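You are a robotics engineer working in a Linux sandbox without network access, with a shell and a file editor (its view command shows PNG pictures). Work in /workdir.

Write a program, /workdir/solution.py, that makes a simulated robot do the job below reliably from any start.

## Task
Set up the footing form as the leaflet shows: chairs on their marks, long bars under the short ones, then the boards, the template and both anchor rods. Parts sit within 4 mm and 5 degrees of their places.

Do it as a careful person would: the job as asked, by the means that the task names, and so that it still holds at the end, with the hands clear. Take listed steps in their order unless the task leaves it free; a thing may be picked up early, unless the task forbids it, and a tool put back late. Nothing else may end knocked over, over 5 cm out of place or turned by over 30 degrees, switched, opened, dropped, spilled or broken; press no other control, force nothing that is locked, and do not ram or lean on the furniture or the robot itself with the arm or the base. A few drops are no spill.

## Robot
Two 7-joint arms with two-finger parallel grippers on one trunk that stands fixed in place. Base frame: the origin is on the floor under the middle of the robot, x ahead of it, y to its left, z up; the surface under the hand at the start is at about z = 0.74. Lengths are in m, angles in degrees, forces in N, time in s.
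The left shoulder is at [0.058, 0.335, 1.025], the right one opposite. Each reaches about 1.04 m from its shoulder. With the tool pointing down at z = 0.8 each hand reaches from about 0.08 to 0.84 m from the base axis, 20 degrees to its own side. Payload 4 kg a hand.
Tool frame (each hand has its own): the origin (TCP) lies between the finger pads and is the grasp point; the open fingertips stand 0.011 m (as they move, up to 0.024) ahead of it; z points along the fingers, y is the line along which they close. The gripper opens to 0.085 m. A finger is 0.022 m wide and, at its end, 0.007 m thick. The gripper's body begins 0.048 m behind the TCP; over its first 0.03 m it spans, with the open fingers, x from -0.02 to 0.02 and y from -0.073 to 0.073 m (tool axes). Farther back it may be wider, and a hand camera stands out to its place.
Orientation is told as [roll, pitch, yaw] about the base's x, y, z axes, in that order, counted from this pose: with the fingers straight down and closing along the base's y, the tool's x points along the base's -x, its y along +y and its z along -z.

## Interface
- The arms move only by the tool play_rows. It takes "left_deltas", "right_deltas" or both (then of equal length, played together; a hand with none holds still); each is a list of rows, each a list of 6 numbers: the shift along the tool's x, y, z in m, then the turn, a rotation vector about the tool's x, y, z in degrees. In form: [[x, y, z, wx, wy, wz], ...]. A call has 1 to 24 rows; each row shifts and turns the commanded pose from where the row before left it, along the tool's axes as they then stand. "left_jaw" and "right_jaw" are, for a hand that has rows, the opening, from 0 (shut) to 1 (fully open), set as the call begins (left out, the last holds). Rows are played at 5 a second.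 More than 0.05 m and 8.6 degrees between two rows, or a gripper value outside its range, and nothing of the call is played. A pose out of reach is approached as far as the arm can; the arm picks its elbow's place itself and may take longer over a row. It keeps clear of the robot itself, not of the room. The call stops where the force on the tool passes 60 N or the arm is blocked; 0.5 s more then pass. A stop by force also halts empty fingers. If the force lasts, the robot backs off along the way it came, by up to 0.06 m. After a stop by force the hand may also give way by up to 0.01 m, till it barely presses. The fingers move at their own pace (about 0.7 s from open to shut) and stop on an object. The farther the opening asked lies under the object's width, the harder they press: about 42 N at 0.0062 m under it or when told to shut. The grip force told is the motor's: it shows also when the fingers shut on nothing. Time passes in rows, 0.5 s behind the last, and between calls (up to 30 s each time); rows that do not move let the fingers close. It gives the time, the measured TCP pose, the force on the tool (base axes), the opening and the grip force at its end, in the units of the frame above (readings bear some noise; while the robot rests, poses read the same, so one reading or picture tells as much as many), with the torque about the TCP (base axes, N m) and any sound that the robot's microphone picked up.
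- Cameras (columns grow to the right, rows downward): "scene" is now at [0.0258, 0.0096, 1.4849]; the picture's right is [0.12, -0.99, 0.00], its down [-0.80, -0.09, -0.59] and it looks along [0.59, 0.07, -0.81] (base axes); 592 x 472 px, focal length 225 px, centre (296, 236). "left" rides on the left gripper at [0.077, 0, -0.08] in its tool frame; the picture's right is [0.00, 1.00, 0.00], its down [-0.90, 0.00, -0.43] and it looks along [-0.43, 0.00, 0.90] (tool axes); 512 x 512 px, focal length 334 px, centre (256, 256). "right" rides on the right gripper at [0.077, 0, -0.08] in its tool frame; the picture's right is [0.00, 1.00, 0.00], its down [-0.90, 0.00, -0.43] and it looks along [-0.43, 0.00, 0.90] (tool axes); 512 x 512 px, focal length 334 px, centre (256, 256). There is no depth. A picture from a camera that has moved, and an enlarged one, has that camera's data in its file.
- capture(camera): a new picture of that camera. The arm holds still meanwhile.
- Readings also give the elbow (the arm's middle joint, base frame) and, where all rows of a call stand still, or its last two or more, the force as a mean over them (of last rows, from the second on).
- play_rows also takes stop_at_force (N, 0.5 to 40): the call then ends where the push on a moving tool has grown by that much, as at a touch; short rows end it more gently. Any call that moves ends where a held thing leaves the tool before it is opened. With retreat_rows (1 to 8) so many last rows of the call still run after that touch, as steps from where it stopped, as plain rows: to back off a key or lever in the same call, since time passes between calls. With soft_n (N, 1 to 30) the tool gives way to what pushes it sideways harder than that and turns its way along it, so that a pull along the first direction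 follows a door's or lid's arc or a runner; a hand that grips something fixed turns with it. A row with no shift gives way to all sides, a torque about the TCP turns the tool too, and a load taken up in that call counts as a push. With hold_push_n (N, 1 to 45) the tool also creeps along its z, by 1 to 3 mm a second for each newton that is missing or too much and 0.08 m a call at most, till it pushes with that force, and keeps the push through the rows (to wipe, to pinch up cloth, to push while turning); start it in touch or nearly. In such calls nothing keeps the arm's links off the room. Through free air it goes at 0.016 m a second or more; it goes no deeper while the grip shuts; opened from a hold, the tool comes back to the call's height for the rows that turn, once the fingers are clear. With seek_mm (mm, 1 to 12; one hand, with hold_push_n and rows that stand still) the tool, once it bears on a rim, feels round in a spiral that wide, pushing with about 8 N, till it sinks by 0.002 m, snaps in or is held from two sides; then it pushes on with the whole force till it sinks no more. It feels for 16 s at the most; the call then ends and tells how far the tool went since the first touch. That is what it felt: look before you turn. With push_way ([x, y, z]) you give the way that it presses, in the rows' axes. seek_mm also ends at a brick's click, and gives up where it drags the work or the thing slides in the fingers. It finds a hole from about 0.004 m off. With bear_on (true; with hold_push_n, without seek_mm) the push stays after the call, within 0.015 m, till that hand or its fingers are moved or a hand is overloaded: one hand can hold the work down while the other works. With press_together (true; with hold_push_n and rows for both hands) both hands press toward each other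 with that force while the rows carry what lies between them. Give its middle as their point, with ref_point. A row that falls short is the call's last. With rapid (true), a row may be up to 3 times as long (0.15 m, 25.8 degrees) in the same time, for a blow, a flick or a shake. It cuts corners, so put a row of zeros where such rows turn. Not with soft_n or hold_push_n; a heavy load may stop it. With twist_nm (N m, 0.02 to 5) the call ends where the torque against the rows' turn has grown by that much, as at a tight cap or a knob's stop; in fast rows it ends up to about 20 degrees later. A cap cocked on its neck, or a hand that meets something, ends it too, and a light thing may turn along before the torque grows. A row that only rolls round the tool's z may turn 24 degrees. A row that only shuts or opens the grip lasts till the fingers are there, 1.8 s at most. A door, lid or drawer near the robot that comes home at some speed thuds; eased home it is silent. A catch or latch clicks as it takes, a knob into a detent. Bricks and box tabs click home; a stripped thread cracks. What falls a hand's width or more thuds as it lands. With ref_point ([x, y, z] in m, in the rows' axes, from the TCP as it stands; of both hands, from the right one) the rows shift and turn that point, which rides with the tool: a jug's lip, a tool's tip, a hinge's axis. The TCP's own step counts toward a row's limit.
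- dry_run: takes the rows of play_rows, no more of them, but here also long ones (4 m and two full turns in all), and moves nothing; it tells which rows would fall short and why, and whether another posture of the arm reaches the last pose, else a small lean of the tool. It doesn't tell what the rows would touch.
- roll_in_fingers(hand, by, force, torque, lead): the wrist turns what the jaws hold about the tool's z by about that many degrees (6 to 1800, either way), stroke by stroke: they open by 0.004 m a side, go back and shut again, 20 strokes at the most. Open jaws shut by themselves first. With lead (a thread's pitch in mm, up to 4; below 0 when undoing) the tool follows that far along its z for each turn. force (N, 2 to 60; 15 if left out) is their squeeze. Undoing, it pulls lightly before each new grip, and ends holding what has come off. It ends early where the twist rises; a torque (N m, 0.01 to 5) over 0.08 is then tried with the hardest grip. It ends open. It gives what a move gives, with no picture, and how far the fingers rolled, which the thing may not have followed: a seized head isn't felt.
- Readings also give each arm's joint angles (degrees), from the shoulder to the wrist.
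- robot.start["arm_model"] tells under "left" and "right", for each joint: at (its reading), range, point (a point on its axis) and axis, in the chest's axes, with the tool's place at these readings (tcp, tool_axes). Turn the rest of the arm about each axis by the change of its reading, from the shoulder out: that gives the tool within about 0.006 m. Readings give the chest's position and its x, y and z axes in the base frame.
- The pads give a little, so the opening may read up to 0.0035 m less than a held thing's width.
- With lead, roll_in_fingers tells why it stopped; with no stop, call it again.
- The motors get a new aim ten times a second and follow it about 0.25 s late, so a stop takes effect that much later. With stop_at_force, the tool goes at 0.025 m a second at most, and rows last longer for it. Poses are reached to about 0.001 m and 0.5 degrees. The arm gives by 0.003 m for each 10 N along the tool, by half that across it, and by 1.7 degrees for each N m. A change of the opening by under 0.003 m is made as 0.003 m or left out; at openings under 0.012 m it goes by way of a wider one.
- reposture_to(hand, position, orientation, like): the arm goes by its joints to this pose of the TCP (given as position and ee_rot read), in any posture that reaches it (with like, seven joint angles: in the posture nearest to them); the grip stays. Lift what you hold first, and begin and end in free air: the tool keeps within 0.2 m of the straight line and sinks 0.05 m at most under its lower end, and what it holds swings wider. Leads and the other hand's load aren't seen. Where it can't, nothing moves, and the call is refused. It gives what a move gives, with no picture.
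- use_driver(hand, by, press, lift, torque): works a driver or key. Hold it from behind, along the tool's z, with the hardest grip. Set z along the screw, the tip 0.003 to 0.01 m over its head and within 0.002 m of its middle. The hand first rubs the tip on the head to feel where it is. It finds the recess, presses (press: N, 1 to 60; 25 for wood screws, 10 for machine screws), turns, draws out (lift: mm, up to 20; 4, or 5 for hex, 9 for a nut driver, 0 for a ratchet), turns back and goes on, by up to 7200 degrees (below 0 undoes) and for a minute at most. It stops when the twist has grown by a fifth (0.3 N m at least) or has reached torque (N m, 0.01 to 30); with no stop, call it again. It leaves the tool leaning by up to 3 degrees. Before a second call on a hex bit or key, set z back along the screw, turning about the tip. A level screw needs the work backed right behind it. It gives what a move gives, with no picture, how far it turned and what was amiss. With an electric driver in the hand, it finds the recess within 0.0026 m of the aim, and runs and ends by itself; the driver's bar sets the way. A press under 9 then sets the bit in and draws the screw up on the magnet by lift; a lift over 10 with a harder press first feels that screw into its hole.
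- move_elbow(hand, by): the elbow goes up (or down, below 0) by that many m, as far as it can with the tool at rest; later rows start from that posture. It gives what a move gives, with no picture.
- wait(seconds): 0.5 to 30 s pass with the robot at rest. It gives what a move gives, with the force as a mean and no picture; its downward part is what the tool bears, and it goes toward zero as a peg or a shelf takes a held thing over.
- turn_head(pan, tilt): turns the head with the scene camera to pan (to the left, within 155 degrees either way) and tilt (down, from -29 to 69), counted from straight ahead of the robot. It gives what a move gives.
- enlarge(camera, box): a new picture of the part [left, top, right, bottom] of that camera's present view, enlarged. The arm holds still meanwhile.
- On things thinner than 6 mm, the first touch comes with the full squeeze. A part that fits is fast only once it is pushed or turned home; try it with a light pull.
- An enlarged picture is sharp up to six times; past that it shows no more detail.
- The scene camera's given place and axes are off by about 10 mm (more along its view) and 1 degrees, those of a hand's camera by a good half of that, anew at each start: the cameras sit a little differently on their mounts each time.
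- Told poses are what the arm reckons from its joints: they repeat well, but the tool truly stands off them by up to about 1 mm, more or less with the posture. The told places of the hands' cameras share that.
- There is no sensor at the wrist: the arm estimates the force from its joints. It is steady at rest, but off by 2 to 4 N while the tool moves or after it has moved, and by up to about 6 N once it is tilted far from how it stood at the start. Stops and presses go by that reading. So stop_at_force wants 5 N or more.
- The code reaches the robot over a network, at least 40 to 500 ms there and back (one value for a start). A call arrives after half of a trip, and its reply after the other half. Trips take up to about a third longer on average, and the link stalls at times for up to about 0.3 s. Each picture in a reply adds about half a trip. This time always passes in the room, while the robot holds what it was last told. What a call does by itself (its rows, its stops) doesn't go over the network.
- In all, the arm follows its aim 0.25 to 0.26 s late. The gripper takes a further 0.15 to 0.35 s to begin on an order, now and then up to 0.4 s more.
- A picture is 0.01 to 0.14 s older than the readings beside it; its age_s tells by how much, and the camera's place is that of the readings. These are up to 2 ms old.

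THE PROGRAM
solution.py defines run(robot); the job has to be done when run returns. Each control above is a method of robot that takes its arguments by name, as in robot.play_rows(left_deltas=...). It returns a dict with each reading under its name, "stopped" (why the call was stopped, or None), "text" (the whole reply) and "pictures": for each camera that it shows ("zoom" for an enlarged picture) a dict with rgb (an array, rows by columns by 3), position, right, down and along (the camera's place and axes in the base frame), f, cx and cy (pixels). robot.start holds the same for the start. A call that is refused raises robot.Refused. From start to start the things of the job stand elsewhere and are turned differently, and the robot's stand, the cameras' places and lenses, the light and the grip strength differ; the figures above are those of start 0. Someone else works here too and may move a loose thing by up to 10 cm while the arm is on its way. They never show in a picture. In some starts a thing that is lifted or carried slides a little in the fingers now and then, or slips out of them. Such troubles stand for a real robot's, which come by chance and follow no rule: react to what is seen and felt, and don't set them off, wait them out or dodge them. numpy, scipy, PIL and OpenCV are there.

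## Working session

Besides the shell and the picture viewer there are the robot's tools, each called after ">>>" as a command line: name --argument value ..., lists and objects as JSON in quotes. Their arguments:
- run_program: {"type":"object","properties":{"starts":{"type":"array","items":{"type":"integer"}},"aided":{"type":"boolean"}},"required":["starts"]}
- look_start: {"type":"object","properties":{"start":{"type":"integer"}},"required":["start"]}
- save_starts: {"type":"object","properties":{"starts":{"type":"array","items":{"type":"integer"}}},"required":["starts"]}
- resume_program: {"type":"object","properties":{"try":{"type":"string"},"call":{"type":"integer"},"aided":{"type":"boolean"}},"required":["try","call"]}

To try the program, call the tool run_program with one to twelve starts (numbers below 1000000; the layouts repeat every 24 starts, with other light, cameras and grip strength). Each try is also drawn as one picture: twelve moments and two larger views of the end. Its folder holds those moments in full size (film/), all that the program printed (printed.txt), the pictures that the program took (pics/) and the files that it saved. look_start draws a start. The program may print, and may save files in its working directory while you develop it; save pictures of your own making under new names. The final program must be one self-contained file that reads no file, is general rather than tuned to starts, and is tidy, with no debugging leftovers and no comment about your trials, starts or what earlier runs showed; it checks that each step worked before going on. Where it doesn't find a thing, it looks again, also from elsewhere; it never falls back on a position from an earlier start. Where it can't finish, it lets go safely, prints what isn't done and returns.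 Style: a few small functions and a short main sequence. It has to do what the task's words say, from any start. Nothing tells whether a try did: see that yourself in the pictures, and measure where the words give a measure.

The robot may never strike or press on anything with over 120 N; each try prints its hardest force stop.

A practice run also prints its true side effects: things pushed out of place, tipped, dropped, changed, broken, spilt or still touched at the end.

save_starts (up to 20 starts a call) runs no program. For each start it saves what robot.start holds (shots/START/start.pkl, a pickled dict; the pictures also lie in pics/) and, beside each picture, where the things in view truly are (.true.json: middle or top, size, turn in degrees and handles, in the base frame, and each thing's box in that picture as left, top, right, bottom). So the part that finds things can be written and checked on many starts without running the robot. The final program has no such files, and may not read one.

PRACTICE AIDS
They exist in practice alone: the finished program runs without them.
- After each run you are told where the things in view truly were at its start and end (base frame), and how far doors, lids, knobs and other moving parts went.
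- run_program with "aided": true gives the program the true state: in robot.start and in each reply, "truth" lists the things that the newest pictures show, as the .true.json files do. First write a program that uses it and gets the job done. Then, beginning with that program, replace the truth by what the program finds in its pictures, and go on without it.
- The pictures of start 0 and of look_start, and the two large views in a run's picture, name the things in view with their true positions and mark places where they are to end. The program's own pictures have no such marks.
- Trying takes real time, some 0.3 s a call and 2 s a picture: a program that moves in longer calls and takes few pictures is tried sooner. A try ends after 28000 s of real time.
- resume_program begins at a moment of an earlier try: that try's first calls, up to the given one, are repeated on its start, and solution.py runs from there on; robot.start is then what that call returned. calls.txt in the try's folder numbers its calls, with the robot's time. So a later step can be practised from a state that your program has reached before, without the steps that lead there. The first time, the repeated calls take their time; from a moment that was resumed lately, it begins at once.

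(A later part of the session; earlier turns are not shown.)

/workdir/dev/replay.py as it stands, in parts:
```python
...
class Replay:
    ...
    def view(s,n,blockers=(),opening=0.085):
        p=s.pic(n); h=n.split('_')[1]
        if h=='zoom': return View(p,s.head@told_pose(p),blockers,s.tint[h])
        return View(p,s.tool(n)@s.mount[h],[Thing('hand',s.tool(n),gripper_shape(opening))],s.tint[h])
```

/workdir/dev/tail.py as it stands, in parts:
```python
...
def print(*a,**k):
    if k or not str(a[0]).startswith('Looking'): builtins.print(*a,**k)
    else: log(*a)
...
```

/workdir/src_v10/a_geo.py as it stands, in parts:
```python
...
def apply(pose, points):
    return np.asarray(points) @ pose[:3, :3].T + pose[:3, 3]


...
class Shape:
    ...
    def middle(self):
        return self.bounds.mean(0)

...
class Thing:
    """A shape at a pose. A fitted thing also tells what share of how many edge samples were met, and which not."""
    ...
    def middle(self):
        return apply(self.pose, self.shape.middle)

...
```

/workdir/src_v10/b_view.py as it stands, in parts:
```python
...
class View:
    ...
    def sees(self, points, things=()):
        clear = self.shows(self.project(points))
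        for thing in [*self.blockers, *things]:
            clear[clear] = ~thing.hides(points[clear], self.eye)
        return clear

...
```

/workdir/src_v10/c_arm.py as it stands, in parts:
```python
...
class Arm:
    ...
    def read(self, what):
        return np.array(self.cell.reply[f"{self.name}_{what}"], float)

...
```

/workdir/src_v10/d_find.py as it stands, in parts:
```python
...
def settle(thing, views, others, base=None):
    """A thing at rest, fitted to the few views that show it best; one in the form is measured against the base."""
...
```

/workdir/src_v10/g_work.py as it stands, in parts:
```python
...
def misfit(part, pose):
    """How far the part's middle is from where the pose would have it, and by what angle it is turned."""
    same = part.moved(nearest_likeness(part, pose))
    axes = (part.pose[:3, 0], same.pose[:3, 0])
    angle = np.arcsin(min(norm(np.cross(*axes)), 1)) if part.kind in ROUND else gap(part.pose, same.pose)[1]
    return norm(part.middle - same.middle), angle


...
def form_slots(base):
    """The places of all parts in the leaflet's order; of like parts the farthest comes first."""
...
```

>>> run_program --starts '[168,169,170,171,172,173,174,175,176,177,178,179]' --aided false

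```text
start 168: the program ran to its end; ended at 1202 s after 857 calls; force stops 0; side effects: none; picture: runs/027_start168/film.png
truly, at the start (base frame, m): casting board middle [0.63, 0.11, 0.753], turned -92.0 degrees; bar chair middle [0.474, -0.285, 0.77], turned -23.0 degrees; bar chair middle [0.594, -0.378, 0.77], turned -84.0 degrees; bar chair middle [0.646, -0.458, 0.77], turned 108.0 degrees; bar chair middle [0.852, -0.188, 0.77], turned 54.0 degrees; long rebar middle [0.585, -0.132, 0.759], turned 0.0 degrees; long rebar middle [0.585, -0.216, 0.759], turned 0.0 degrees; short rebar middle [0.585, -0.174, 0.759], turned 0.0 degrees; short rebar middle [0.718, -0.359, 0.746], turned 105.0 degrees; short form board middle [0.654, 0.333, 0.792], turned -1.0 degrees; short form board middle [0.64, 0.384, 0.792], turned -1.0 degrees; long form board middle [0.645, 0.429, 0.784], turned 3.0 degrees; long form board middle [0.627, 0.475, 0.784], turned 0.0 degrees; anchor template middle [0.651, 0.589, 0.749], turned 156.0 degrees; anchor rod middle [0.83, 0.051, 0.753], turned 9.0 degrees; anchor rod middle [0.801, -0.406, 0.753], turned -20.0 degrees
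truly, at the end (base frame, m): casting board middle [0.63, 0.11, 0.753], turned -92.0 degrees; bar chair middle [0.683, 0.182, 0.782], turned -2.0 degrees; bar chair middle [0.676, 0.033, 0.782], turned -92.0 degrees; bar chair middle [0.583, 0.187, 0.782], turned 178.0 degrees; bar chair middle [0.578, 0.037, 0.782], turned -2.0 degrees; long rebar middle [0.581, 0.112, 0.788], turned 88.0 degrees; long rebar middle [0.68, 0.108, 0.788], turned 87.0 degrees; short rebar middle [0.634, 0.184, 0.801], turned -2.0 degrees; short rebar middle [0.628, 0.034, 0.801], turned 177.0 degrees; short form board middle [0.635, 0.246, 0.805], turned -2.0 degrees; short form board middle [0.625, -0.027, 0.804], turned -2.0 degrees; long form board middle [0.741, 0.106, 0.796], turned -92.0 degrees; long form board middle [0.519, 0.114, 0.796], turned -92.0 degrees; anchor template middle [0.629, 0.109, 0.85], turned 88.0 degrees; anchor rod middle [0.63, 0.144, 0.837], turned 119.0 degrees; anchor rod middle [0.627, 0.074, 0.837], turned 49.0 degrees
Looking again: the long bar did not come up
Looking again: the left arm did not get there
Looking again: the left arm did not get there
The form is set up.

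start 169: the program ran to its end; ended at 778 s after 591 calls; force stops 0; side effects: none; picture: runs/027_start169/film.png
truly, at the start (base frame, m): casting board middle [0.645, 0.051, 0.753], turned -86.0 degrees; bar chair middle [0.651, -0.382, 0.77], turned -42.0 degrees; bar chair middle [0.463, -0.323, 0.77], turned 54.0 degrees; bar chair middle [0.717, -0.486, 0.77], turned -93.0 degrees; bar chair middle [0.848, -0.256, 0.77], turned 97.0 degrees; long rebar middle [0.585, -0.186, 0.759], turned 1.0 degrees; long rebar middle [0.586, -0.27, 0.759], turned 1.0 degrees; short rebar middle [0.586, -0.228, 0.759], turned 1.0 degrees; short rebar middle [0.515, -0.398, 0.746], turned -10.0 degrees; short form board middle [0.655, 0.284, 0.792], turned 4.0 degrees; short form board middle [0.64, 0.33, 0.792], turned 0.0 degrees; long form board middle [0.679, 0.375, 0.784], turned -2.0 degrees; long form board middle [0.636, 0.439, 0.784], turned 1.0 degrees; anchor template middle [0.814, 0.557, 0.749], turned 162.0 degrees; anchor rod middle [0.838, -0.365, 0.753], turned 118.0 degrees; anchor rod middle [0.582, -0.454, 0.753], turned 151.0 degrees
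truly, at the end (base frame, m): casting board middle [0.645, 0.051, 0.753], turned -86.0 degrees; bar chair middle [0.599, -0.027, 0.782], turned 4.0 degrees; bar chair middle [0.69, 0.129, 0.782], turned 94.0 degrees; bar chair middle [0.7, -0.02, 0.782], turned -87.0 degrees; bar chair middle [0.589, 0.122, 0.782], turned 94.0 degrees; long rebar middle [0.594, 0.048, 0.788], turned 94.0 degrees; long rebar middle [0.695, 0.054, 0.788], turned 94.0 degrees; short rebar middle [0.649, -0.024, 0.801], turned 4.0 degrees; short rebar middle [0.64, 0.126, 0.801], turned 4.0 degrees; short form board middle [0.636, 0.187, 0.804], turned 4.0 degrees; short form board middle [0.653, -0.085, 0.804], turned 4.0 degrees; long form board middle [0.755, 0.058, 0.796], turned -86.0 degrees; long form board middle [0.534, 0.044, 0.797], turned -86.0 degrees; anchor template middle [0.643, 0.051, 0.85], turned 94.0 degrees; anchor rod middle [0.646, 0.016, 0.837], turned 63.0 degrees; anchor rod middle [0.641, 0.086, 0.837], turned 53.0 degrees
The form is set up.

start 170: the program ran to its end; ended at 1063 s after 741 calls; force stops 0; side effects: none; picture: runs/027_start170/film.png
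truly, at the start (base frame, m): casting board middle [0.66, -0.032, 0.753], turned 2.0 degrees; bar chair middle [0.65, -0.476, 0.77], turned 173.0 degrees; bar chair middle [0.597, -0.59, 0.77], turned -134.0 degrees; bar chair middle [0.581, -0.517, 0.77], turned 90.0 degrees; bar chair middle [0.854, -0.469, 0.77], turned 103.0 degrees; long rebar middle [0.574, -0.269, 0.759], turned -10.0 degrees; long rebar middle [0.559, -0.351, 0.759], turned -10.0 degrees; short rebar middle [0.566, -0.31, 0.759], turned -10.0 degrees; short rebar middle [0.551, -0.393, 0.759], turned -10.0 degrees; short form board middle [0.698, 0.164, 0.792], turned 1.0 degrees; short form board middle [0.681, 0.23, 0.792], turned -1.0 degrees; long form board middle [0.694, 0.282, 0.784], turned 1.0 degrees; long form board middle [0.64, 0.324, 0.784], turned 0.0 degrees; anchor template middle [0.694, 0.429, 0.749], turned 21.0 degrees; anchor rod middle [0.882, -0.391, 0.753], turned 157.0 degrees; bar rest middle [0.563, -0.33, 0.751], turned -100.0 degrees
truly, at the end (base frame, m): casting board middle [0.66, -0.032, 0.753], turned 2.0 degrees; bar chair middle [0.737, -0.078, 0.782], turned -177.0 degrees; bar chair middle [0.587, -0.085, 0.782], turned -88.0 degrees; bar chair middle [0.583, 0.016, 0.782], turned 92.0 degrees; bar chair middle [0.733, 0.023, 0.782], turned 93.0 degrees; long rebar middle [0.658, 0.02, 0.788], turned 3.0 degrees; long rebar middle [0.663, -0.082, 0.788], turned 3.0 degrees; short rebar middle [0.735, -0.029, 0.801], turned 93.0 degrees; short rebar middle [0.586, -0.035, 0.801], turned 92.0 degrees; short form board middle [0.796, -0.026, 0.804], turned -88.0 degrees; short form board middle [0.523, -0.038, 0.804], turned -88.0 degrees; long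 form board middle [0.656, 0.079, 0.796], turned 3.0 degrees; long form board middle [0.664, -0.143, 0.797], turned 3.0 degrees; anchor template middle [0.66, -0.031, 0.85], turned 3.0 degrees; anchor rod middle [0.695, -0.029, 0.837], turned 57.0 degrees; anchor rod middle [0.624, -0.032, 0.837], turned -166.0 degrees
Looking again: the chair is not where it should be
Looking again: the chair sits so in the fingers that its place is out of reach
The form is set up.

start 171: the program ran to its end; ended at 1097 s after 750 calls; force stops 0; side effects: none; picture: runs/027_start171/film.png
truly, at the start (base frame, m): casting board middle [0.641, -0.043, 0.753], turned -87.0 degrees; bar chair middle [0.824, -0.541, 0.77], turned -112.0 degrees; bar chair middle [0.859, -0.339, 0.77], turned 24.0 degrees; bar chair middle [0.478, -0.508, 0.77], turned -110.0 degrees; bar chair middle [0.664, -0.508, 0.77], turned -27.0 degrees; long rebar middle [0.609, -0.279, 0.759], turned -1.0 degrees; long rebar middle [0.445, -0.236, 0.746], turned -90.0 degrees; short rebar middle [0.608, -0.321, 0.759], turned -1.0 degrees; short rebar middle [0.922, -0.523, 0.746], turned -115.0 degrees; short form board middle [0.682, 0.184, 0.792], turned 2.0 degrees; short form board middle [0.743, 0.231, 0.792], turned -3.0 degrees; long form board middle [0.753, 0.284, 0.784], turned 0.0 degrees; long form board middle [0.627, 0.324, 0.784], turned -1.0 degrees; anchor template middle [0.691, 0.495, 0.749], turned 7.0 degrees; anchor rod middle [0.549, -0.522, 0.753], turned -117.0 degrees; anchor rod middle [0.679, -0.432, 0.753], turned 139.0 degrees
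truly, at the end (base frame, m): casting board middle [0.641, -0.043, 0.753], turned -87.0 degrees; bar chair middle [0.687, 0.035, 0.782], turned -87.0 degrees; bar chair middle [0.595, -0.121, 0.782], turned 3.0 degrees; bar chair middle [0.587, 0.03, 0.782], turned -87.0 degrees; bar chair middle [0.695, -0.115, 0.782], turned 3.0 degrees; long rebar middle [0.591, -0.046, 0.788], turned 93.0 degrees; long rebar middle [0.691, -0.04, 0.788], turned -87.0 degrees; short rebar middle [0.645, -0.118, 0.801], turned 3.0 degrees; short rebar middle [0.637, 0.032, 0.801], turned -176.0 degrees; short form board middle [0.648, -0.179, 0.804], turned 3.0 degrees; short form board middle [0.634, 0.093, 0.804], turned 3.0 degrees; long form board middle [0.53, -0.049, 0.796], turned -87.0 degrees; long form board middle [0.751, -0.037, 0.796], turned -87.0 degrees; anchor template middle [0.641, -0.043, 0.85], turned -87.0 degrees; anchor rod middle [0.643, -0.077, 0.837], turned -176.0 degrees; anchor rod middle [0.639, -0.007, 0.837], turned 71.0 degrees
Looking again: the fingers did not close on the short bar
Looking again: the right arm did not get there
The form is set up.

start 172: the program ran to its end; ended at 1230 s after 720 calls; force stops 0; side effects: none; picture: runs/027_start172/film.png
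truly, at the start (base frame, m): casting board middle [0.611, 0.017, 0.753], turned -90.0 degrees; bar chair middle [0.584, -0.433, 0.77], turned -85.0 degrees; bar chair middle [0.461, -0.39, 0.77], turned 134.0 degrees; bar chair middle [0.505, -0.466, 0.77], turned 128.0 degrees; bar chair middle [0.748, -0.506, 0.77], turned 44.0 degrees; long rebar middle [0.606, -0.224, 0.759], turned -4.0 degrees; long rebar middle [0.6, -0.308, 0.759], turned -4.0 degrees; short rebar middle [0.603, -0.266, 0.759], turned -4.0 degrees; short rebar middle [0.596, -0.35, 0.759], turned -4.0 degrees; short form board middle [0.654, 0.237, 0.792], turned 2.0 degrees; short form board middle [0.64, 0.28, 0.792], turned 0.0 degrees; long form board middle [0.762, 0.328, 0.784], turned 2.0 degrees; long form board middle [0.631, 0.376, 0.784], turned 0.0 degrees; anchor template middle [0.672, 0.481, 0.749], turned 16.0 degrees; anchor rod middle [0.866, -0.349, 0.753], turned -66.0 degrees; anchor rod middle [0.836, -0.433, 0.753], turned 4.0 degrees
truly, at the end (base frame, m): casting board middle [0.611, 0.017, 0.753], turned -90.0 degrees; bar chair middle [0.66, -0.058, 0.782], turned -91.0 degrees; bar chair middle [0.562, -0.058, 0.782], turned 180.0 degrees; bar chair middle [0.561, 0.092, 0.782], turned 180.0 degrees; bar chair middle [0.661, 0.093, 0.782], turned 90.0 degrees; long rebar middle [0.562, 0.016, 0.788], turned 90.0 degrees; long rebar middle [0.661, 0.017, 0.788], turned 90.0 degrees; short rebar middle [0.612, 0.092, 0.801], turned 0.0 degrees; short rebar middle [0.612, -0.057, 0.801], turned 0.0 degrees; short form board middle [0.611, -0.12, 0.804], turned 0.0 degrees; short form board middle [0.612, 0.153, 0.804], turned 0.0 degrees; long form board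 middle [0.5, 0.016, 0.796], turned -90.0 degrees; long form board middle [0.722, 0.017, 0.796], turned -90.0 degrees; anchor template middle [0.611, 0.017, 0.85], turned -90.0 degrees; anchor rod middle [0.612, 0.052, 0.837], turned 36.0 degrees; anchor rod middle [0.61, -0.017, 0.837], turned -104.0 degrees
Looking again: the right arm did not get there
The right hand is not parked: it found no way there; nothing moved
The form is set up.

start 173: the program ran to its end; ended at 1040 s after 734 calls; force stops 0; side effects: none; picture: runs/027_start173/film.png
truly, at the start (base frame, m): casting board middle [0.615, -0.005, 0.753], turned -88.0 degrees; bar chair middle [0.502, -0.502, 0.77], turned -148.0 degrees; bar chair middle [0.749, -0.53, 0.77], turned -137.0 degrees; bar chair middle [0.632, -0.514, 0.77], turned -46.0 degrees; bar chair middle [0.758, -0.43, 0.77], turned -84.0 degrees; long rebar middle [0.553, -0.251, 0.759], turned 2.0 degrees; long rebar middle [0.556, -0.335, 0.759], turned 2.0 degrees; short rebar middle [0.555, -0.293, 0.759], turned 2.0 degrees; short rebar middle [0.558, -0.377, 0.759], turned 2.0 degrees; short form board middle [0.59, 0.236, 0.792], turned 1.0 degrees; short form board middle [0.64, 0.28, 0.792], turned 0.0 degrees; long form board middle [0.669, 0.329, 0.784], turned 5.0 degrees; long form board middle [0.754, 0.412, 0.784], turned 6.0 degrees; anchor template middle [0.681, 0.56, 0.749], turned 170.0 degrees; anchor rod middle [0.675, -0.425, 0.753], turned -156.0 degrees; anchor rod middle [0.563, -0.449, 0.753], turned 135.0 degrees
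truly, at the end (base frame, m): casting board middle [0.615, -0.005, 0.753], turned -88.0 degrees; bar chair middle [0.562, 0.069, 0.782], turned -88.0 degrees; bar chair middle [0.568, -0.081, 0.782], turned -88.0 degrees; bar chair middle [0.662, 0.072, 0.782], turned 2.0 degrees; bar chair middle [0.667, -0.078, 0.782], turned -88.0 degrees; long rebar middle [0.565, -0.006, 0.788], turned 92.0 degrees; short rebar middle [0.618, -0.08, 0.801], turned 2.0 degrees; short rebar middle [0.612, 0.07, 0.801], turned 2.0 degrees; short form board middle [0.619, -0.141, 0.804], turned 2.0 degrees; short form board middle [0.61, 0.132, 0.804], turned 2.0 degrees; long form board middle [0.725, 0.0, 0.797], turned -88.0 degrees; long form board middle [0.504, -0.007, 0.796], turned -88.0 degrees; anchor template middle [0.614, -0.004, 0.85], turned 92.0 degrees; anchor rod middle [0.612, 0.03, 0.837], turned 7.0 degrees; anchor rod middle [0.615, -0.039, 0.837], turned 27.0 degrees; bar rest middle [0.555, -0.314, 0.751], turned -88.0 degrees
Looking again: the template is not where it should be
Looking again: there is no way to move the rod
The form is set up.

start 174: the program ran to its end; ended at 826 s after 601 calls; force stops 0; side effects: none; picture: runs/027_start174/film.png
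truly, at the start (base frame, m): casting board middle [0.624, 0.113, 0.753], turned -88.0 degrees; bar chair middle [0.55, -0.387, 0.77], turned 159.0 degrees; bar chair middle [0.465, -0.252, 0.77], turned -169.0 degrees; bar chair middle [0.927, -0.235, 0.77], turned -91.0 degrees; bar chair middle [0.65, -0.356, 0.77], turned 48.0 degrees; long rebar middle [0.607, -0.152, 0.759], turned -9.0 degrees; long rebar middle [0.709, -0.446, 0.746], turned -163.0 degrees; short rebar middle [0.601, -0.193, 0.759], turned -9.0 degrees; short rebar middle [0.588, -0.276, 0.759], turned -9.0 degrees; short form board middle [0.64, 0.33, 0.792], turned 0.0 degrees; short form board middle [0.606, 0.377, 0.792], turned 1.0 degrees; long form board middle [0.627, 0.437, 0.784], turned -1.0 degrees; long form board middle [0.64, 0.48, 0.784], turned 0.0 degrees; anchor template middle [0.781, 0.607, 0.749], turned 32.0 degrees; anchor rod middle [0.819, -0.212, 0.753], turned -179.0 degrees; anchor rod middle [0.705, -0.274, 0.753], turned 165.0 degrees
truly, at the end (base frame, m): casting board middle [0.624, 0.113, 0.753], turned -88.0 degrees; bar chair middle [0.578, 0.036, 0.782], turned -177.0 degrees; bar chair middle [0.677, 0.04, 0.782], turned -87.0 degrees; bar chair middle [0.572, 0.185, 0.782], turned -88.0 degrees; bar chair middle [0.671, 0.189, 0.782], turned 92.0 degrees; long rebar middle [0.574, 0.111, 0.788], turned 92.0 degrees; long rebar middle [0.674, 0.115, 0.788], turned -88.0 degrees; short rebar middle [0.628, 0.037, 0.801], turned 2.0 degrees; short rebar middle [0.622, 0.188, 0.801], turned 2.0 degrees; short form board middle [0.619, 0.248, 0.804], turned 2.0 degrees; short form board middle [0.63, -0.024, 0.804], turned 2.0 degrees; long form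 board middle [0.735, 0.117, 0.796], turned -88.0 degrees; long form board middle [0.513, 0.108, 0.796], turned -88.0 degrees; anchor template middle [0.624, 0.111, 0.85], turned -87.0 degrees; anchor rod middle [0.626, 0.076, 0.837], turned -33.0 degrees; anchor rod middle [0.622, 0.146, 0.837], turned -76.0 degrees
The form is set up.

start 175: the program ran to its end; ended at 889 s after 642 calls; force stops 0; side effects: none; picture: runs/027_start175/film.png
truly, at the start (base frame, m): casting board middle [0.64, 0.1, 0.753], turned -90.0 degrees; bar chair middle [0.692, -0.132, 0.77], turned 83.0 degrees; bar chair middle [0.752, -0.409, 0.77], turned -110.0 degrees; bar chair middle [0.764, -0.331, 0.77], turned -94.0 degrees; bar chair middle [0.869, -0.259, 0.77], turned -98.0 degrees; long rebar middle [0.443, -0.184, 0.746], turned -87.0 degrees; long rebar middle [0.579, -0.223, 0.759], turned 3.0 degrees; short rebar middle [0.576, -0.181, 0.759], turned 3.0 degrees; short rebar middle [0.581, -0.265, 0.759], turned 3.0 degrees; short form board middle [0.644, 0.324, 0.792], turned -5.0 degrees; short form board middle [0.715, 0.389, 0.792], turned 1.0 degrees; long form board middle [0.666, 0.432, 0.784], turned -1.0 degrees; long form board middle [0.636, 0.486, 0.784], turned -3.0 degrees; anchor template middle [0.666, 0.574, 0.749], turned -11.0 degrees; anchor rod middle [0.663, -0.395, 0.753], turned 35.0 degrees; anchor rod middle [0.598, -0.416, 0.753], turned 112.0 degrees
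truly, at the end (base frame, m): casting board middle [0.64, 0.1, 0.753], turned -90.0 degrees; bar chair middle [0.69, 0.175, 0.782], turned 90.0 degrees; bar chair middle [0.59, 0.025, 0.782], turned -90.0 degrees; bar chair middle [0.689, 0.025, 0.782], turned -90.0 degrees; bar chair middle [0.59, 0.175, 0.782], turned -90.0 degrees; long rebar middle [0.591, 0.099, 0.788], turned -90.0 degrees; long rebar middle [0.689, 0.1, 0.788], turned -90.0 degrees; short rebar middle [0.64, 0.025, 0.801], turned 0.0 degrees; short rebar middle [0.641, 0.175, 0.801], turned 0.0 degrees; short form board middle [0.641, -0.036, 0.804], turned 0.0 degrees; short form board middle [0.64, 0.237, 0.805], turned 0.0 degrees; long form board middle [0.751, 0.101, 0.796], turned -90.0 degrees; long form board middle [0.53, 0.1, 0.796], turned -90.0 degrees; anchor template middle [0.641, 0.1, 0.851], turned -90.0 degrees; anchor rod middle [0.642, 0.065, 0.838], turned -166.0 degrees; anchor rod middle [0.641, 0.134, 0.838], turned 178.0 degrees
The form is set up.

start 176: the program ran to its end; ended at 1232 s after 787 calls; force stops 0; side effects: none; picture: runs/027_start176/film.png
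truly, at the start (base frame, m): casting board middle [0.676, 0.105, 0.753], turned -86.0 degrees; bar chair middle [0.511, -0.377, 0.77], turned -18.0 degrees; bar chair middle [0.711, -0.304, 0.77], turned -164.0 degrees; bar chair middle [0.688, -0.412, 0.77], turned -3.0 degrees; bar chair middle [0.869, -0.191, 0.77], turned -88.0 degrees; long rebar middle [0.596, -0.137, 0.759], turned -5.0 degrees; long rebar middle [0.588, -0.221, 0.759], turned -5.0 degrees; short rebar middle [0.592, -0.179, 0.759], turned -5.0 degrees; short rebar middle [0.584, -0.263, 0.759], turned -5.0 degrees; short form board middle [0.616, 0.34, 0.792], turned -1.0 degrees; short form board middle [0.64, 0.38, 0.792], turned 0.0 degrees; long form board middle [0.664, 0.431, 0.784], turned -4.0 degrees; long form board middle [0.64, 0.48, 0.784], turned 0.0 degrees; anchor template middle [0.695, 0.572, 0.749], turned -175.0 degrees; anchor rod middle [0.828, -0.279, 0.753], turned 117.0 degrees; anchor rod middle [0.603, -0.414, 0.753], turned 56.0 degrees
truly, at the end (base frame, m): casting board middle [0.676, 0.105, 0.753], turned -86.0 degrees; bar chair middle [0.631, 0.028, 0.782], turned 3.0 degrees; bar chair middle [0.731, 0.034, 0.782], turned -177.0 degrees; bar chair middle [0.723, 0.183, 0.782], turned 3.0 degrees; bar chair middle [0.621, 0.177, 0.782], turned -87.0 degrees; long rebar middle [0.626, 0.103, 0.788], turned -86.0 degrees; long rebar middle [0.726, 0.107, 0.788], turned -87.0 degrees; short rebar middle [0.682, 0.03, 0.801], turned 4.0 degrees; short rebar middle [0.672, 0.18, 0.801], turned 4.0 degrees; short form board middle [0.686, -0.031, 0.804], turned 4.0 degrees; short form board middle [0.668, 0.241, 0.804], turned 4.0 degrees; long form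 board middle [0.787, 0.112, 0.797], turned -86.0 degrees; long form board middle [0.565, 0.098, 0.796], turned -86.0 degrees; anchor template middle [0.677, 0.105, 0.85], turned 94.0 degrees; anchor rod middle [0.676, 0.14, 0.837], turned -20.0 degrees; anchor rod middle [0.68, 0.07, 0.837], turned -31.0 degrees
Looking again: the rod did not come up
Looking again: the long board did not come up
The form is set up.

start 177: the program ran to its end; ended at 809 s after 600 calls; force stops 0; side effects: none; picture: runs/027_start177/film.png
truly, at the start (base frame, m): casting board middle [0.612, -0.084, 0.753], turned -89.0 degrees; bar chair middle [0.751, -0.52, 0.77], turned -59.0 degrees; bar chair middle [0.587, -0.534, 0.77], turned -81.0 degrees; bar chair middle [0.655, -0.629, 0.77], turned -56.0 degrees; bar chair middle [0.673, -0.556, 0.77], turned 119.0 degrees; long rebar middle [0.562, -0.327, 0.759], turned 8.0 degrees; long rebar middle [0.574, -0.41, 0.759], turned 8.0 degrees; short rebar middle [0.568, -0.369, 0.759], turned 8.0 degrees; short rebar middle [0.579, -0.452, 0.759], turned 8.0 degrees; short form board middle [0.637, 0.139, 0.792], turned -2.0 degrees; short form board middle [0.64, 0.18, 0.792], turned 0.0 degrees; long form board middle [0.701, 0.222, 0.784], turned -3.0 degrees; long form board middle [0.652, 0.305, 0.784], turned -3.0 degrees; anchor template middle [0.716, 0.449, 0.749], turned 19.0 degrees; anchor rod middle [0.833, -0.178, 0.753], turned 15.0 degrees; anchor rod middle [0.508, -0.599, 0.753], turned 18.0 degrees
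truly, at the end (base frame, m): casting board middle [0.612, -0.084, 0.753], turned -89.0 degrees; bar chair middle [0.561, -0.009, 0.782], turned 1.0 degrees; bar chair middle [0.661, -0.008, 0.782], turned -89.0 degrees; bar chair middle [0.663, -0.158, 0.782], turned 1.0 degrees; bar chair middle [0.564, -0.159, 0.782], turned -179.0 degrees; long rebar middle [0.563, -0.084, 0.788], turned 91.0 degrees; long rebar middle [0.663, -0.082, 0.788], turned 91.0 degrees; short rebar middle [0.614, -0.159, 0.801], turned 1.0 degrees; short rebar middle [0.612, -0.008, 0.801], turned 0.0 degrees; short form board middle [0.615, -0.22, 0.804], turned 1.0 degrees; short form board middle [0.611, 0.052, 0.804], turned 1.0 degrees; long form board middle [0.502, -0.085, 0.796], turned -89.0 degrees; long form board middle [0.724, -0.082, 0.796], turned -89.0 degrees; anchor template middle [0.614, -0.084, 0.85], turned -89.0 degrees; anchor rod middle [0.613, -0.05, 0.837], turned -167.0 degrees; anchor rod middle [0.615, -0.12, 0.837], turned -143.0 degrees
The form is set up.

start 178: the program ran to its end; ended at 818 s after 606 calls; force stops 0; side effects: none; picture: runs/027_start178/film.png
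truly, at the start (base frame, m): casting board middle [0.682, -0.003, 0.753], turned -89.0 degrees; bar chair middle [0.707, -0.57, 0.77], turned 159.0 degrees; bar chair middle [0.602, -0.455, 0.77], turned -118.0 degrees; bar chair middle [0.699, -0.472, 0.77], turned -115.0 degrees; long rebar middle [0.603, -0.253, 0.759], turned -1.0 degrees; long rebar middle [0.601, -0.337, 0.759], turned -1.0 degrees; short rebar middle [0.602, -0.295, 0.759], turned -1.0 degrees; short rebar middle [0.865, -0.45, 0.746], turned 57.0 degrees; short form board middle [0.699, 0.237, 0.792], turned -2.0 degrees; short form board middle [0.69, 0.28, 0.792], turned 0.0 degrees; long form board middle [0.708, 0.324, 0.784], turned 0.0 degrees; long form board middle [0.692, 0.376, 0.784], turned 2.0 degrees; anchor template middle [0.704, 0.457, 0.749], turned 5.0 degrees; anchor rod middle [0.768, -0.407, 0.753], turned 64.0 degrees; anchor rod middle [0.88, -0.131, 0.753], turned -7.0 degrees; bar rest middle [0.602, -0.315, 0.751], turned -91.0 degrees
truly, at the end (base frame, m): casting board middle [0.682, -0.003, 0.753], turned -89.0 degrees; bar chair middle [0.733, -0.077, 0.782], turned -179.0 degrees; bar chair middle [0.633, -0.078, 0.782], turned -89.0 degrees; bar chair middle [0.732, 0.072, 0.782], turned -90.0 degrees; bar chair middle [0.632, 0.072, 0.782], turned 0.0 degrees; long rebar middle [0.632, -0.003, 0.788], turned 91.0 degrees; long rebar middle [0.732, -0.002, 0.788], turned 91.0 degrees; short rebar middle [0.683, -0.078, 0.801], turned 1.0 degrees; short rebar middle [0.682, 0.071, 0.801], turned 0.0 degrees; short form board middle [0.68, 0.133, 0.804], turned 0.0 degrees; short form board middle [0.683, -0.14, 0.804], turned 1.0 degrees; long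 form board middle [0.571, -0.004, 0.796], turned -89.0 degrees; long form board middle [0.793, -0.003, 0.796], turned -89.0 degrees; anchor template middle [0.681, -0.003, 0.85], turned -90.0 degrees; anchor rod middle [0.681, 0.033, 0.837], turned 168.0 degrees; anchor rod middle [0.681, -0.039, 0.837], turned 31.0 degrees
The form is set up.

start 179: the program ran to its end; ended at 1104 s after 800 calls; force stops 0; side effects: none; picture: runs/027_start179/film.png
truly, at the start (base frame, m): casting board middle [0.642, 0.109, 0.753], turned -93.0 degrees; bar chair middle [0.515, -0.359, 0.77], turned -87.0 degrees; bar chair middle [0.68, -0.415, 0.77], turned -178.0 degrees; bar chair middle [0.639, -0.349, 0.77], turned -36.0 degrees; bar chair middle [0.854, -0.305, 0.77], turned 173.0 degrees; long rebar middle [0.574, -0.128, 0.759], turned 4.0 degrees; long rebar middle [0.461, -0.324, 0.746], turned -85.0 degrees; short rebar middle [0.577, -0.169, 0.759], turned 4.0 degrees; short rebar middle [0.583, -0.253, 0.759], turned 4.0 degrees; short form board middle [0.62, 0.334, 0.792], turned 1.0 degrees; short form board middle [0.636, 0.381, 0.792], turned 2.0 degrees; long form board middle [0.655, 0.434, 0.784], turned -3.0 degrees; long form board middle [0.64, 0.48, 0.784], turned 0.0 degrees; anchor template middle [0.674, 0.553, 0.749], turned 7.0 degrees; anchor rod middle [0.547, -0.417, 0.753], turned 171.0 degrees; anchor rod middle [0.741, -0.363, 0.753], turned 10.0 degrees
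truly, at the end (base frame, m): casting board middle [0.642, 0.109, 0.753], turned -93.0 degrees; bar chair middle [0.589, 0.036, 0.782], turned -93.0 degrees; bar chair middle [0.688, 0.031, 0.782], turned 178.0 degrees; bar chair middle [0.696, 0.181, 0.782], turned -2.0 degrees; bar chair middle [0.596, 0.187, 0.782], turned 87.0 degrees; long rebar middle [0.593, 0.113, 0.788], turned 87.0 degrees; long rebar middle [0.692, 0.106, 0.788], turned -93.0 degrees; short rebar middle [0.645, 0.183, 0.801], turned -3.0 degrees; short rebar middle [0.639, 0.034, 0.801], turned -3.0 degrees; short form board middle [0.636, -0.027, 0.804], turned -3.0 degrees; short form board middle [0.648, 0.245, 0.804], turned -3.0 degrees; long form board middle [0.753, 0.103, 0.796], turned -93.0 degrees; long form board middle [0.531, 0.114, 0.796], turned -93.0 degrees; anchor template middle [0.642, 0.109, 0.85], turned -93.0 degrees; anchor rod middle [0.644, 0.145, 0.837], turned 22.0 degrees; anchor rod middle [0.64, 0.074, 0.837], turned 58.0 degrees
Looking again: the right arm did not get there
Looking again: the long bar is not where it should be
The form is set up.
```

```bash
cd /workdir && ls runs | tail -13 && cat src/*.py | cmp - solution.py && echo same-as-src && cp solution.py sol_027.py; ls runs/027_start172 | head; cat runs/027_start172/printed.txt; grep -n -i "refus\|reposture" runs/027_start172/calls.txt | cut -c1-260 | head -20; tail -5 runs/027_start172/calls.txt | cut -c1-260
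```

```text
026_start155
027_start168
027_start169
027_start170
027_start171
027_start172
027_start173
027_start174
027_start175
027_start176
027_start177
027_start178
027_start179
same-as-src
calls.txt
film
film.png
pics
printed.txt
solution.py
Looking again: the right arm did not get there
The right hand is not parked: it found no way there; nothing moved
The form is set up.
2:2 9.1 s reposture_to
3:3 16.7 s reposture_to
594:594 953.7 s reposture_to
715 1222.0 s enlarge
716 1224.0 s play_rows
717 1227.5 s play_rows
718 1228.5 s play_rows
719 1230.2 s play_rows
```

View /workdir/runs/027_start172/film.png

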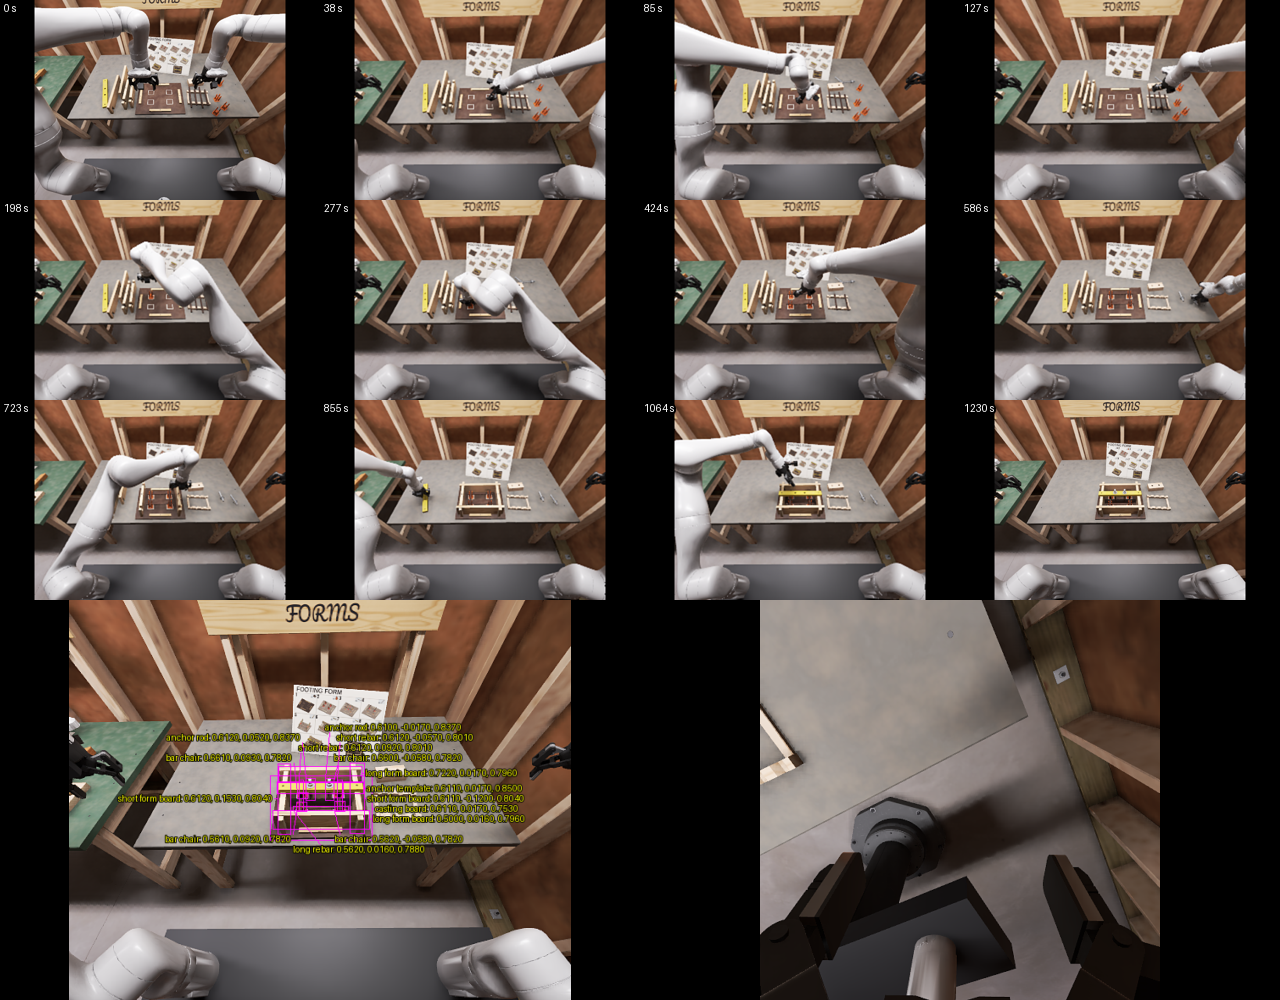

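View /workdir/runs/027_start173/film.png

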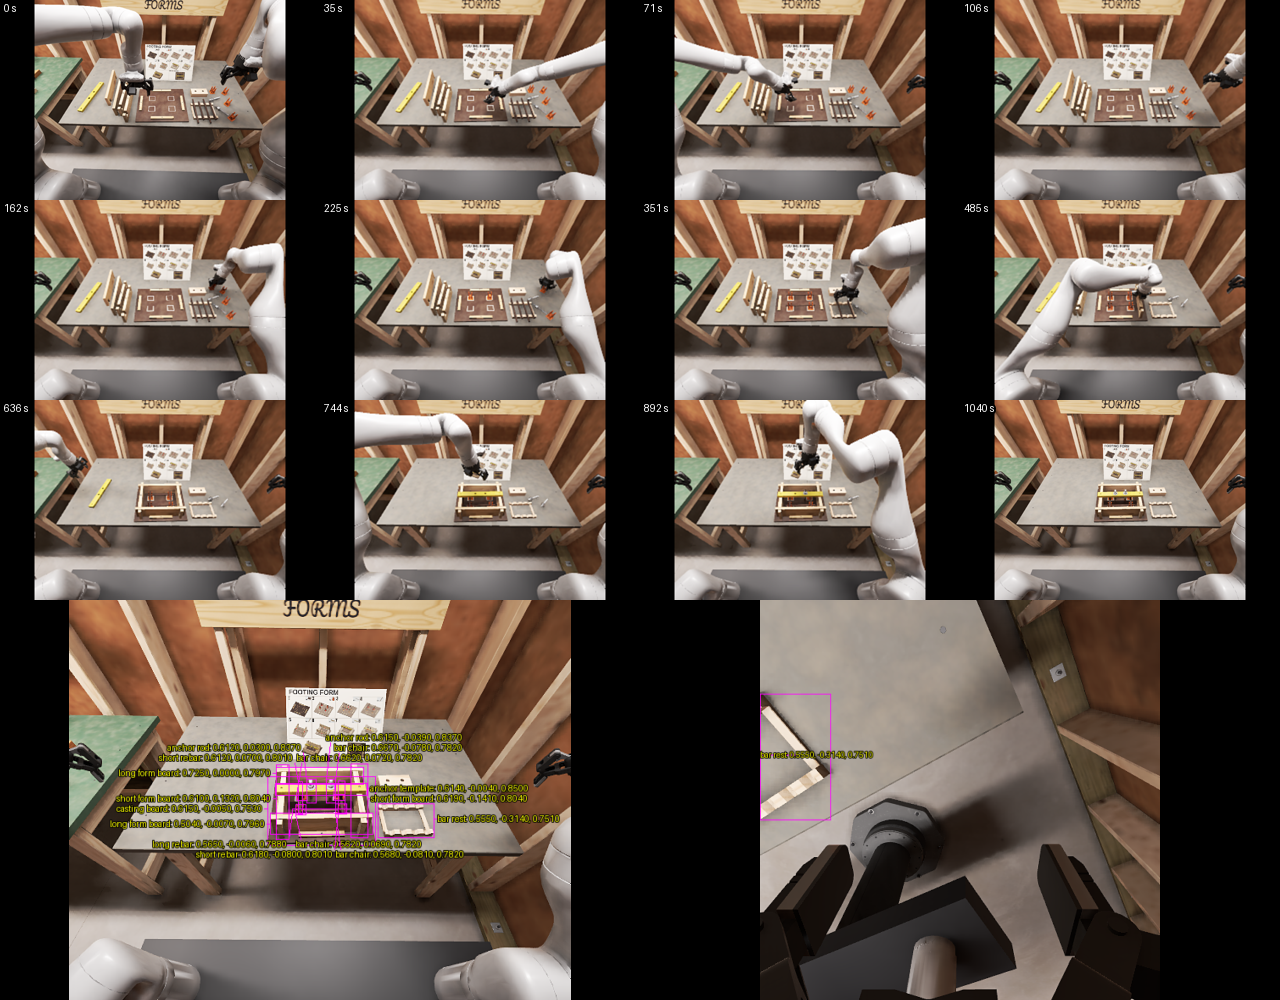

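```bash
cd /workdir && cat > dev/ends.py <<'E'
# usage: ends.py file ; a line: start | board x y yaw | chairs | long bars | short bars | short boards | long boards | template | rods  (mm, x y yaw)
import sys,numpy as np
P={'chair':([(x,y) for x in(-75,75) for y in(-50,50)],0,90),'long bar':([(0,-50),(0,50)],0,180),'short bar':([(-75,0),(75,0)],90,180),
'short board':([(-136.5,0),(136.5,0)],90,180),'long board':([(0,-111.1),(0,111.1)],0,180),'template':([(0,0)],0,180),'rod':([(-35,0),(35,0)],None,0)}
for l in open(sys.argv[1]):
    s,b,*G=l.split('|'); bx,by,a=map(float,b.split()); c,n=np.cos(np.radians(a)),np.sin(np.radians(a)); E=[]; cnt=0
    for (k,(ps,turn,per)),g in zip(P.items(),G):
        v=np.array(g.split(),float).reshape(-1,2 if turn is None else 3); used=set()
        for r in v:
            d=[np.hypot(bx+c*x-n*y-r[0],by+n*x+c*y-r[1]) for x,y in ps]; used.add(int(np.argmin(d)))
            E.append((min(d),0 if turn is None else abs((r[2]-a-turn+per/2)%per-per/2),k))
        cnt+=len(used)
    w=max(E); print(s,f'{cnt}/15 places; worst {w[0]:.1f} mm ({w[2]}), worst turn {max(e[1] for e in E):.0f} deg')
E
cat > dev/ends027.txt <<'E'
168|630 110 -92|683 182 -2 676 33 -92 583 187 178 578 37 -2|581 112 88 680 108 87|634 184 -2 628 34 177|635 246 -2 625 -27 -2|741 106 -92 519 114 -92|629 109 88|630 144 627 74
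169|645 51 -86|599 -27 4 690 129 94 700 -20 -87 589 122 94|594 48 94 695 54 94|649 -24 4 640 126 4|636 187 4 653 -85 4|755 58 -86 534 44 -86|643 51 94|646 16 641 86
170|660 -32 2|737 -78 -177 587 -85 -88 583 16 92 733 23 93|658 20 3 663 -82 3|735 -29 93 586 -35 92|796 -26 -88 523 -38 -88|656 79 3 664 -143 3|660 -31 3|695 -29 624 -32
171|641 -43 -87|687 35 -87 595 -121 3 587 30 -87 695 -115 3|591 -46 93 691 -40 -87|645 -118 3 637 32 -176|648 -179 3 634 93 3|530 -49 -87 751 -37 -87|641 -43 -87|643 -77 639 -7
172|611 17 -90|660 -58 -91 562 -58 180 561 92 180 661 93 90|562 16 90 661 17 90|612 92 0 612 -57 0|611 -120 0 612 153 0|500 16 -90 722 17 -90|611 17 -90|612 52 610 -17
173|615 -5 -88|562 69 -88 568 -81 -88 662 72 2 667 -78 -88|565 -6 92|618 -80 2 612 70 2|619 -141 2 610 132 2|725 0 -88 504 -7 -88|614 -4 92|612 30 615 -39
174|624 113 -88|578 36 -177 677 40 -87 572 185 -88 671 189 92|574 111 92 674 115 -88|628 37 2 622 188 2|619 248 2 630 -24 2|735 117 -88 513 108 -88|624 111 -87|626 76 622 146
175|640 100 -90|690 175 90 590 25 -90 689 25 -90 590 175 -90|591 99 -90 689 100 -90|640 25 0 641 175 0|641 -36 0 640 237 0|751 101 -90 530 100 -90|641 100 -90|642 65 641 134
176|676 105 -86|631 28 3 731 34 -177 723 183 3 621 177 -87|626 103 -86 726 107 -87|682 30 4 672 180 4|686 -31 4 668 241 4|787 112 -86 565 98 -86|677 105 94|676 140 680 70
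177|612 -84 -89|561 -9 1 661 -8 -89 663 -158 1 564 -159 -179|563 -84 91 663 -82 91|614 -159 1 612 -8 0|615 -220 1 611 52 1|502 -85 -89 724 -82 -89|614 -84 -89|613 -50 615 -120
178|682 -3 -89|733 -77 -179 633 -78 -89 732 72 -90 632 72 0|632 -3 91 732 -2 91|683 -78 1 682 71 0|680 133 0 683 -140 1|571 -4 -89 793 -3 -89|681 -3 -90|681 33 681 -39
179|642 109 -93|589 36 -93 688 31 178 696 181 -2 596 187 87|593 113 87 692 106 -93|645 183 -3 639 34 -3|636 -27 -3 648 245 -3|753 103 -93 531 114 -93|642 109 -93|644 145 640 74
E
python3 dev/ends.py dev/ends027.txt; ls runs/027_start173/pics | tail -14; sed -n 560,600p runs/027_start172/calls.txt | tr '\n' ';'; cat dev/replay.py | head -30
```

```text
168 15/15 places; worst 2.1 mm (rod), worst turn 1 deg
169 15/15 places; worst 2.0 mm (template), worst turn 1 deg
170 15/15 places; worst 2.4 mm (chair), worst turn 1 deg
171 15/15 places; worst 1.1 mm (rod), worst turn 1 deg
172 15/15 places; worst 1.4 mm (short bar), worst turn 1 deg
173 14/15 places; worst 1.9 mm (long board), worst turn 0 deg
174 15/15 places; worst 2.2 mm (rod), worst turn 1 deg
175 15/15 places; worst 2.0 mm (rod), worst turn 0 deg
176 15/15 places; worst 2.4 mm (rod), worst turn 1 deg
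177 15/15 places; worst 2.6 mm (rod), worst turn 1 deg
178 15/15 places; worst 1.9 mm (long board), worst turn 1 deg
179 15/15 places; worst 1.7 mm (long bar), worst turn 1 deg
759_right.json
759_right.png
771_right.json
771_right.png
772_zoom.json
772_zoom.png
774_right.json
774_right.png
775_zoom.json
775_zoom.png
784_right.json
784_right.png
785_zoom.json
785_zoom.png
560 875.5 s play_rows;561 877.0 s play_rows;562 880.2 s play_rows;563 880.6 s capture;564 881.1 s enlarge;565 884.0 s play_rows;566 887.6 s play_rows;567 888.0 s dry_run;568 890.9 s play_rows;569 893.1 s play_rows;570 893.4 s capture;571 894.9 s dry_run;572 896.2 s play_rows;573 897.4 s play_rows;574 897.8 s capture;575 899.2 s dry_run;576 901.5 s play_rows;577 902.6 s play_rows;578 903.7 s play_rows;579 906.4 s play_rows;580 908.0 s play_rows;581 909.5 s play_rows;582 910.6 s play_rows;583 913.6 s play_rows;584 917.6 s play_rows;585 923.5 s play_rows;586 926.2 s play_rows;587 926.5 s capture;588 929.1 s play_rows;589 931.5 s play_rows;590 933.4 s play_rows;591 935.3 s play_rows;592 937.9 s play_rows;593 940.8 s play_rows;594 953.7 s reposture_to;595 955.0 s play_rows;596 956.3 s play_rows;597 959.0 s play_rows;598 960.5 s play_rows;599 960.9 s capture;600 963.9 s play_rows;# rebuilds calibrated views from the pictures of a plain run
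exec(open('dev/load.py').read())
import json,os
class Replay:
    def __init__(s,run):
        s.run=run; s.names=sorted((f[:-4] for f in os.listdir(run+'/pics') if f.endswith('png')),key=lambda n:int(n.split('_')[0]))
        if os.path.exists(run+'/cal.pkl'): s.__dict__.update(pickle.load(open(run+'/cal.pkl','rb'))); return
        s.nominal={h:inv(s.start_tool(h))@told_pose(s.pic(f'000_{h}')) for h in ('left','right')}
        tiles=[View(p,told_pose(p)) for p in map(s.pic,[n for n in s.names if 'zoom' in n][:3])]; s.tint={'zoom':bench_tint(tiles)}
        for v in tiles: v.tint=s.tint['zoom']
        seen=[b for v in (tiles[1],tiles[0],tiles[2]) for b in sight_casting_board(v,WORKSPACE)][0].pose; s.mount={}; poses=[]
        for h in ('right','left'):
            P=[s.pic(n) for n in s.names if h in n][1:6]; tips=sight_fingertips(P)
            V=[View(p,told_pose(p)@inv(s.nominal[h])@tips[0].pose) for p in P]; s.tint[h]=bench_tint(V); S=[]
            for v in V: v.tint=s.tint[h]; S+=[(v,b) for b in sight_casting_board(v,area_around(seen[:3,3],.24))]
            s.mount[h],p=solve_mount(S,tips); poses.append(p)
        s.base=flat(*(poses[0]+poses[1])[:2,3]/2,TABLE+PLATE,yaw_of(poses[0]))
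        s.offset={h:frame(s.base[:3,3]-p[:3,3]) for h,p in zip(('right','left'),poses)}
        s.head=s.base@flat(0,0,0,np.pi*(s.base[:3,0]@seen[:3,0]<0))@inv(seen)
        pickle.dump(s.__dict__,open(run+'/cal.pkl','wb'))
    def start_tool(s,h):
        c=told_pose(s.pic(f'000_{h}')); R=np.diag([-1.,1,-1,1]); R[:3,3]=c[:3,3]-R[:3,:3]@(0.077,0,-0.08); return R
    def pic(s,n):
        j=json.load(open(f'{s.run}/pics/{n}.json')); j['rgb']=cv2.imread(f'{s.run}/pics/{n}.png')[...,::-1].copy(); return j
    def tool(s,n): h=n.split('_')[1]; return s.offset[h]@told_pose(s.pic(n))@inv(s.nominal[h])
    def view(s,n,blockers=(),opening=0.085):
        p=s.pic(n); h=n.split('_')[1]
        if h=='zoom': return View(p,s.head@told_pose(p),blockers,s.tint[h])
        return View(p,s.tool(n)@s.mount[h],[Thing('hand',s.tool(n),gripper_shape(opening))],s.tint[h])
```

```bash
cd /workdir && cat > /tmp/q.py <<'E'
exec(open('dev/replay.py').read().split("if __name__")[0])
R=Replay('runs/027_start173')
slots=form_slots(R.base); things=[Thing(s.kind,s.pose) for s in slots]; base=Thing('casting board',R.base)
bar=[t for t in things if t.kind=='long bar'][0]; others=[t for t in things if t is not bar]+[base]
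names=[n for n in R.names if 'zoom' not in n and 'scene' not in n][-22:]
vs={n:R.view(n) for n in names}; core=apply(bar.pose,bar.shape.core)
best=sorted(names,key=lambda n:-vs[n].sees(core,others).mean()/norm(vs[n].eye-bar.at))[:3]; print(best,bar.middle.round(4))
fit=settle(bar,[vs[n] for n in best],others,base); print(fit.middle.round(4),fit.share,fit.count,misfit(fit,bar.pose))
cv2.imwrite('/tmp/crop.jpg',np.hstack([vs[n].rgb[...,::-1] for n in best]))
E
python3 /tmp/q.py
```

```text
['725_right', '720_right', '706_right'] [ 0.6659 -0.0027  0.788 ]
[ 0.6674 -0.0011  0.788 ] 0.5483460559796438 298 (np.float64(0.002141869916467327), np.float64(0.0010667506137691251))
```

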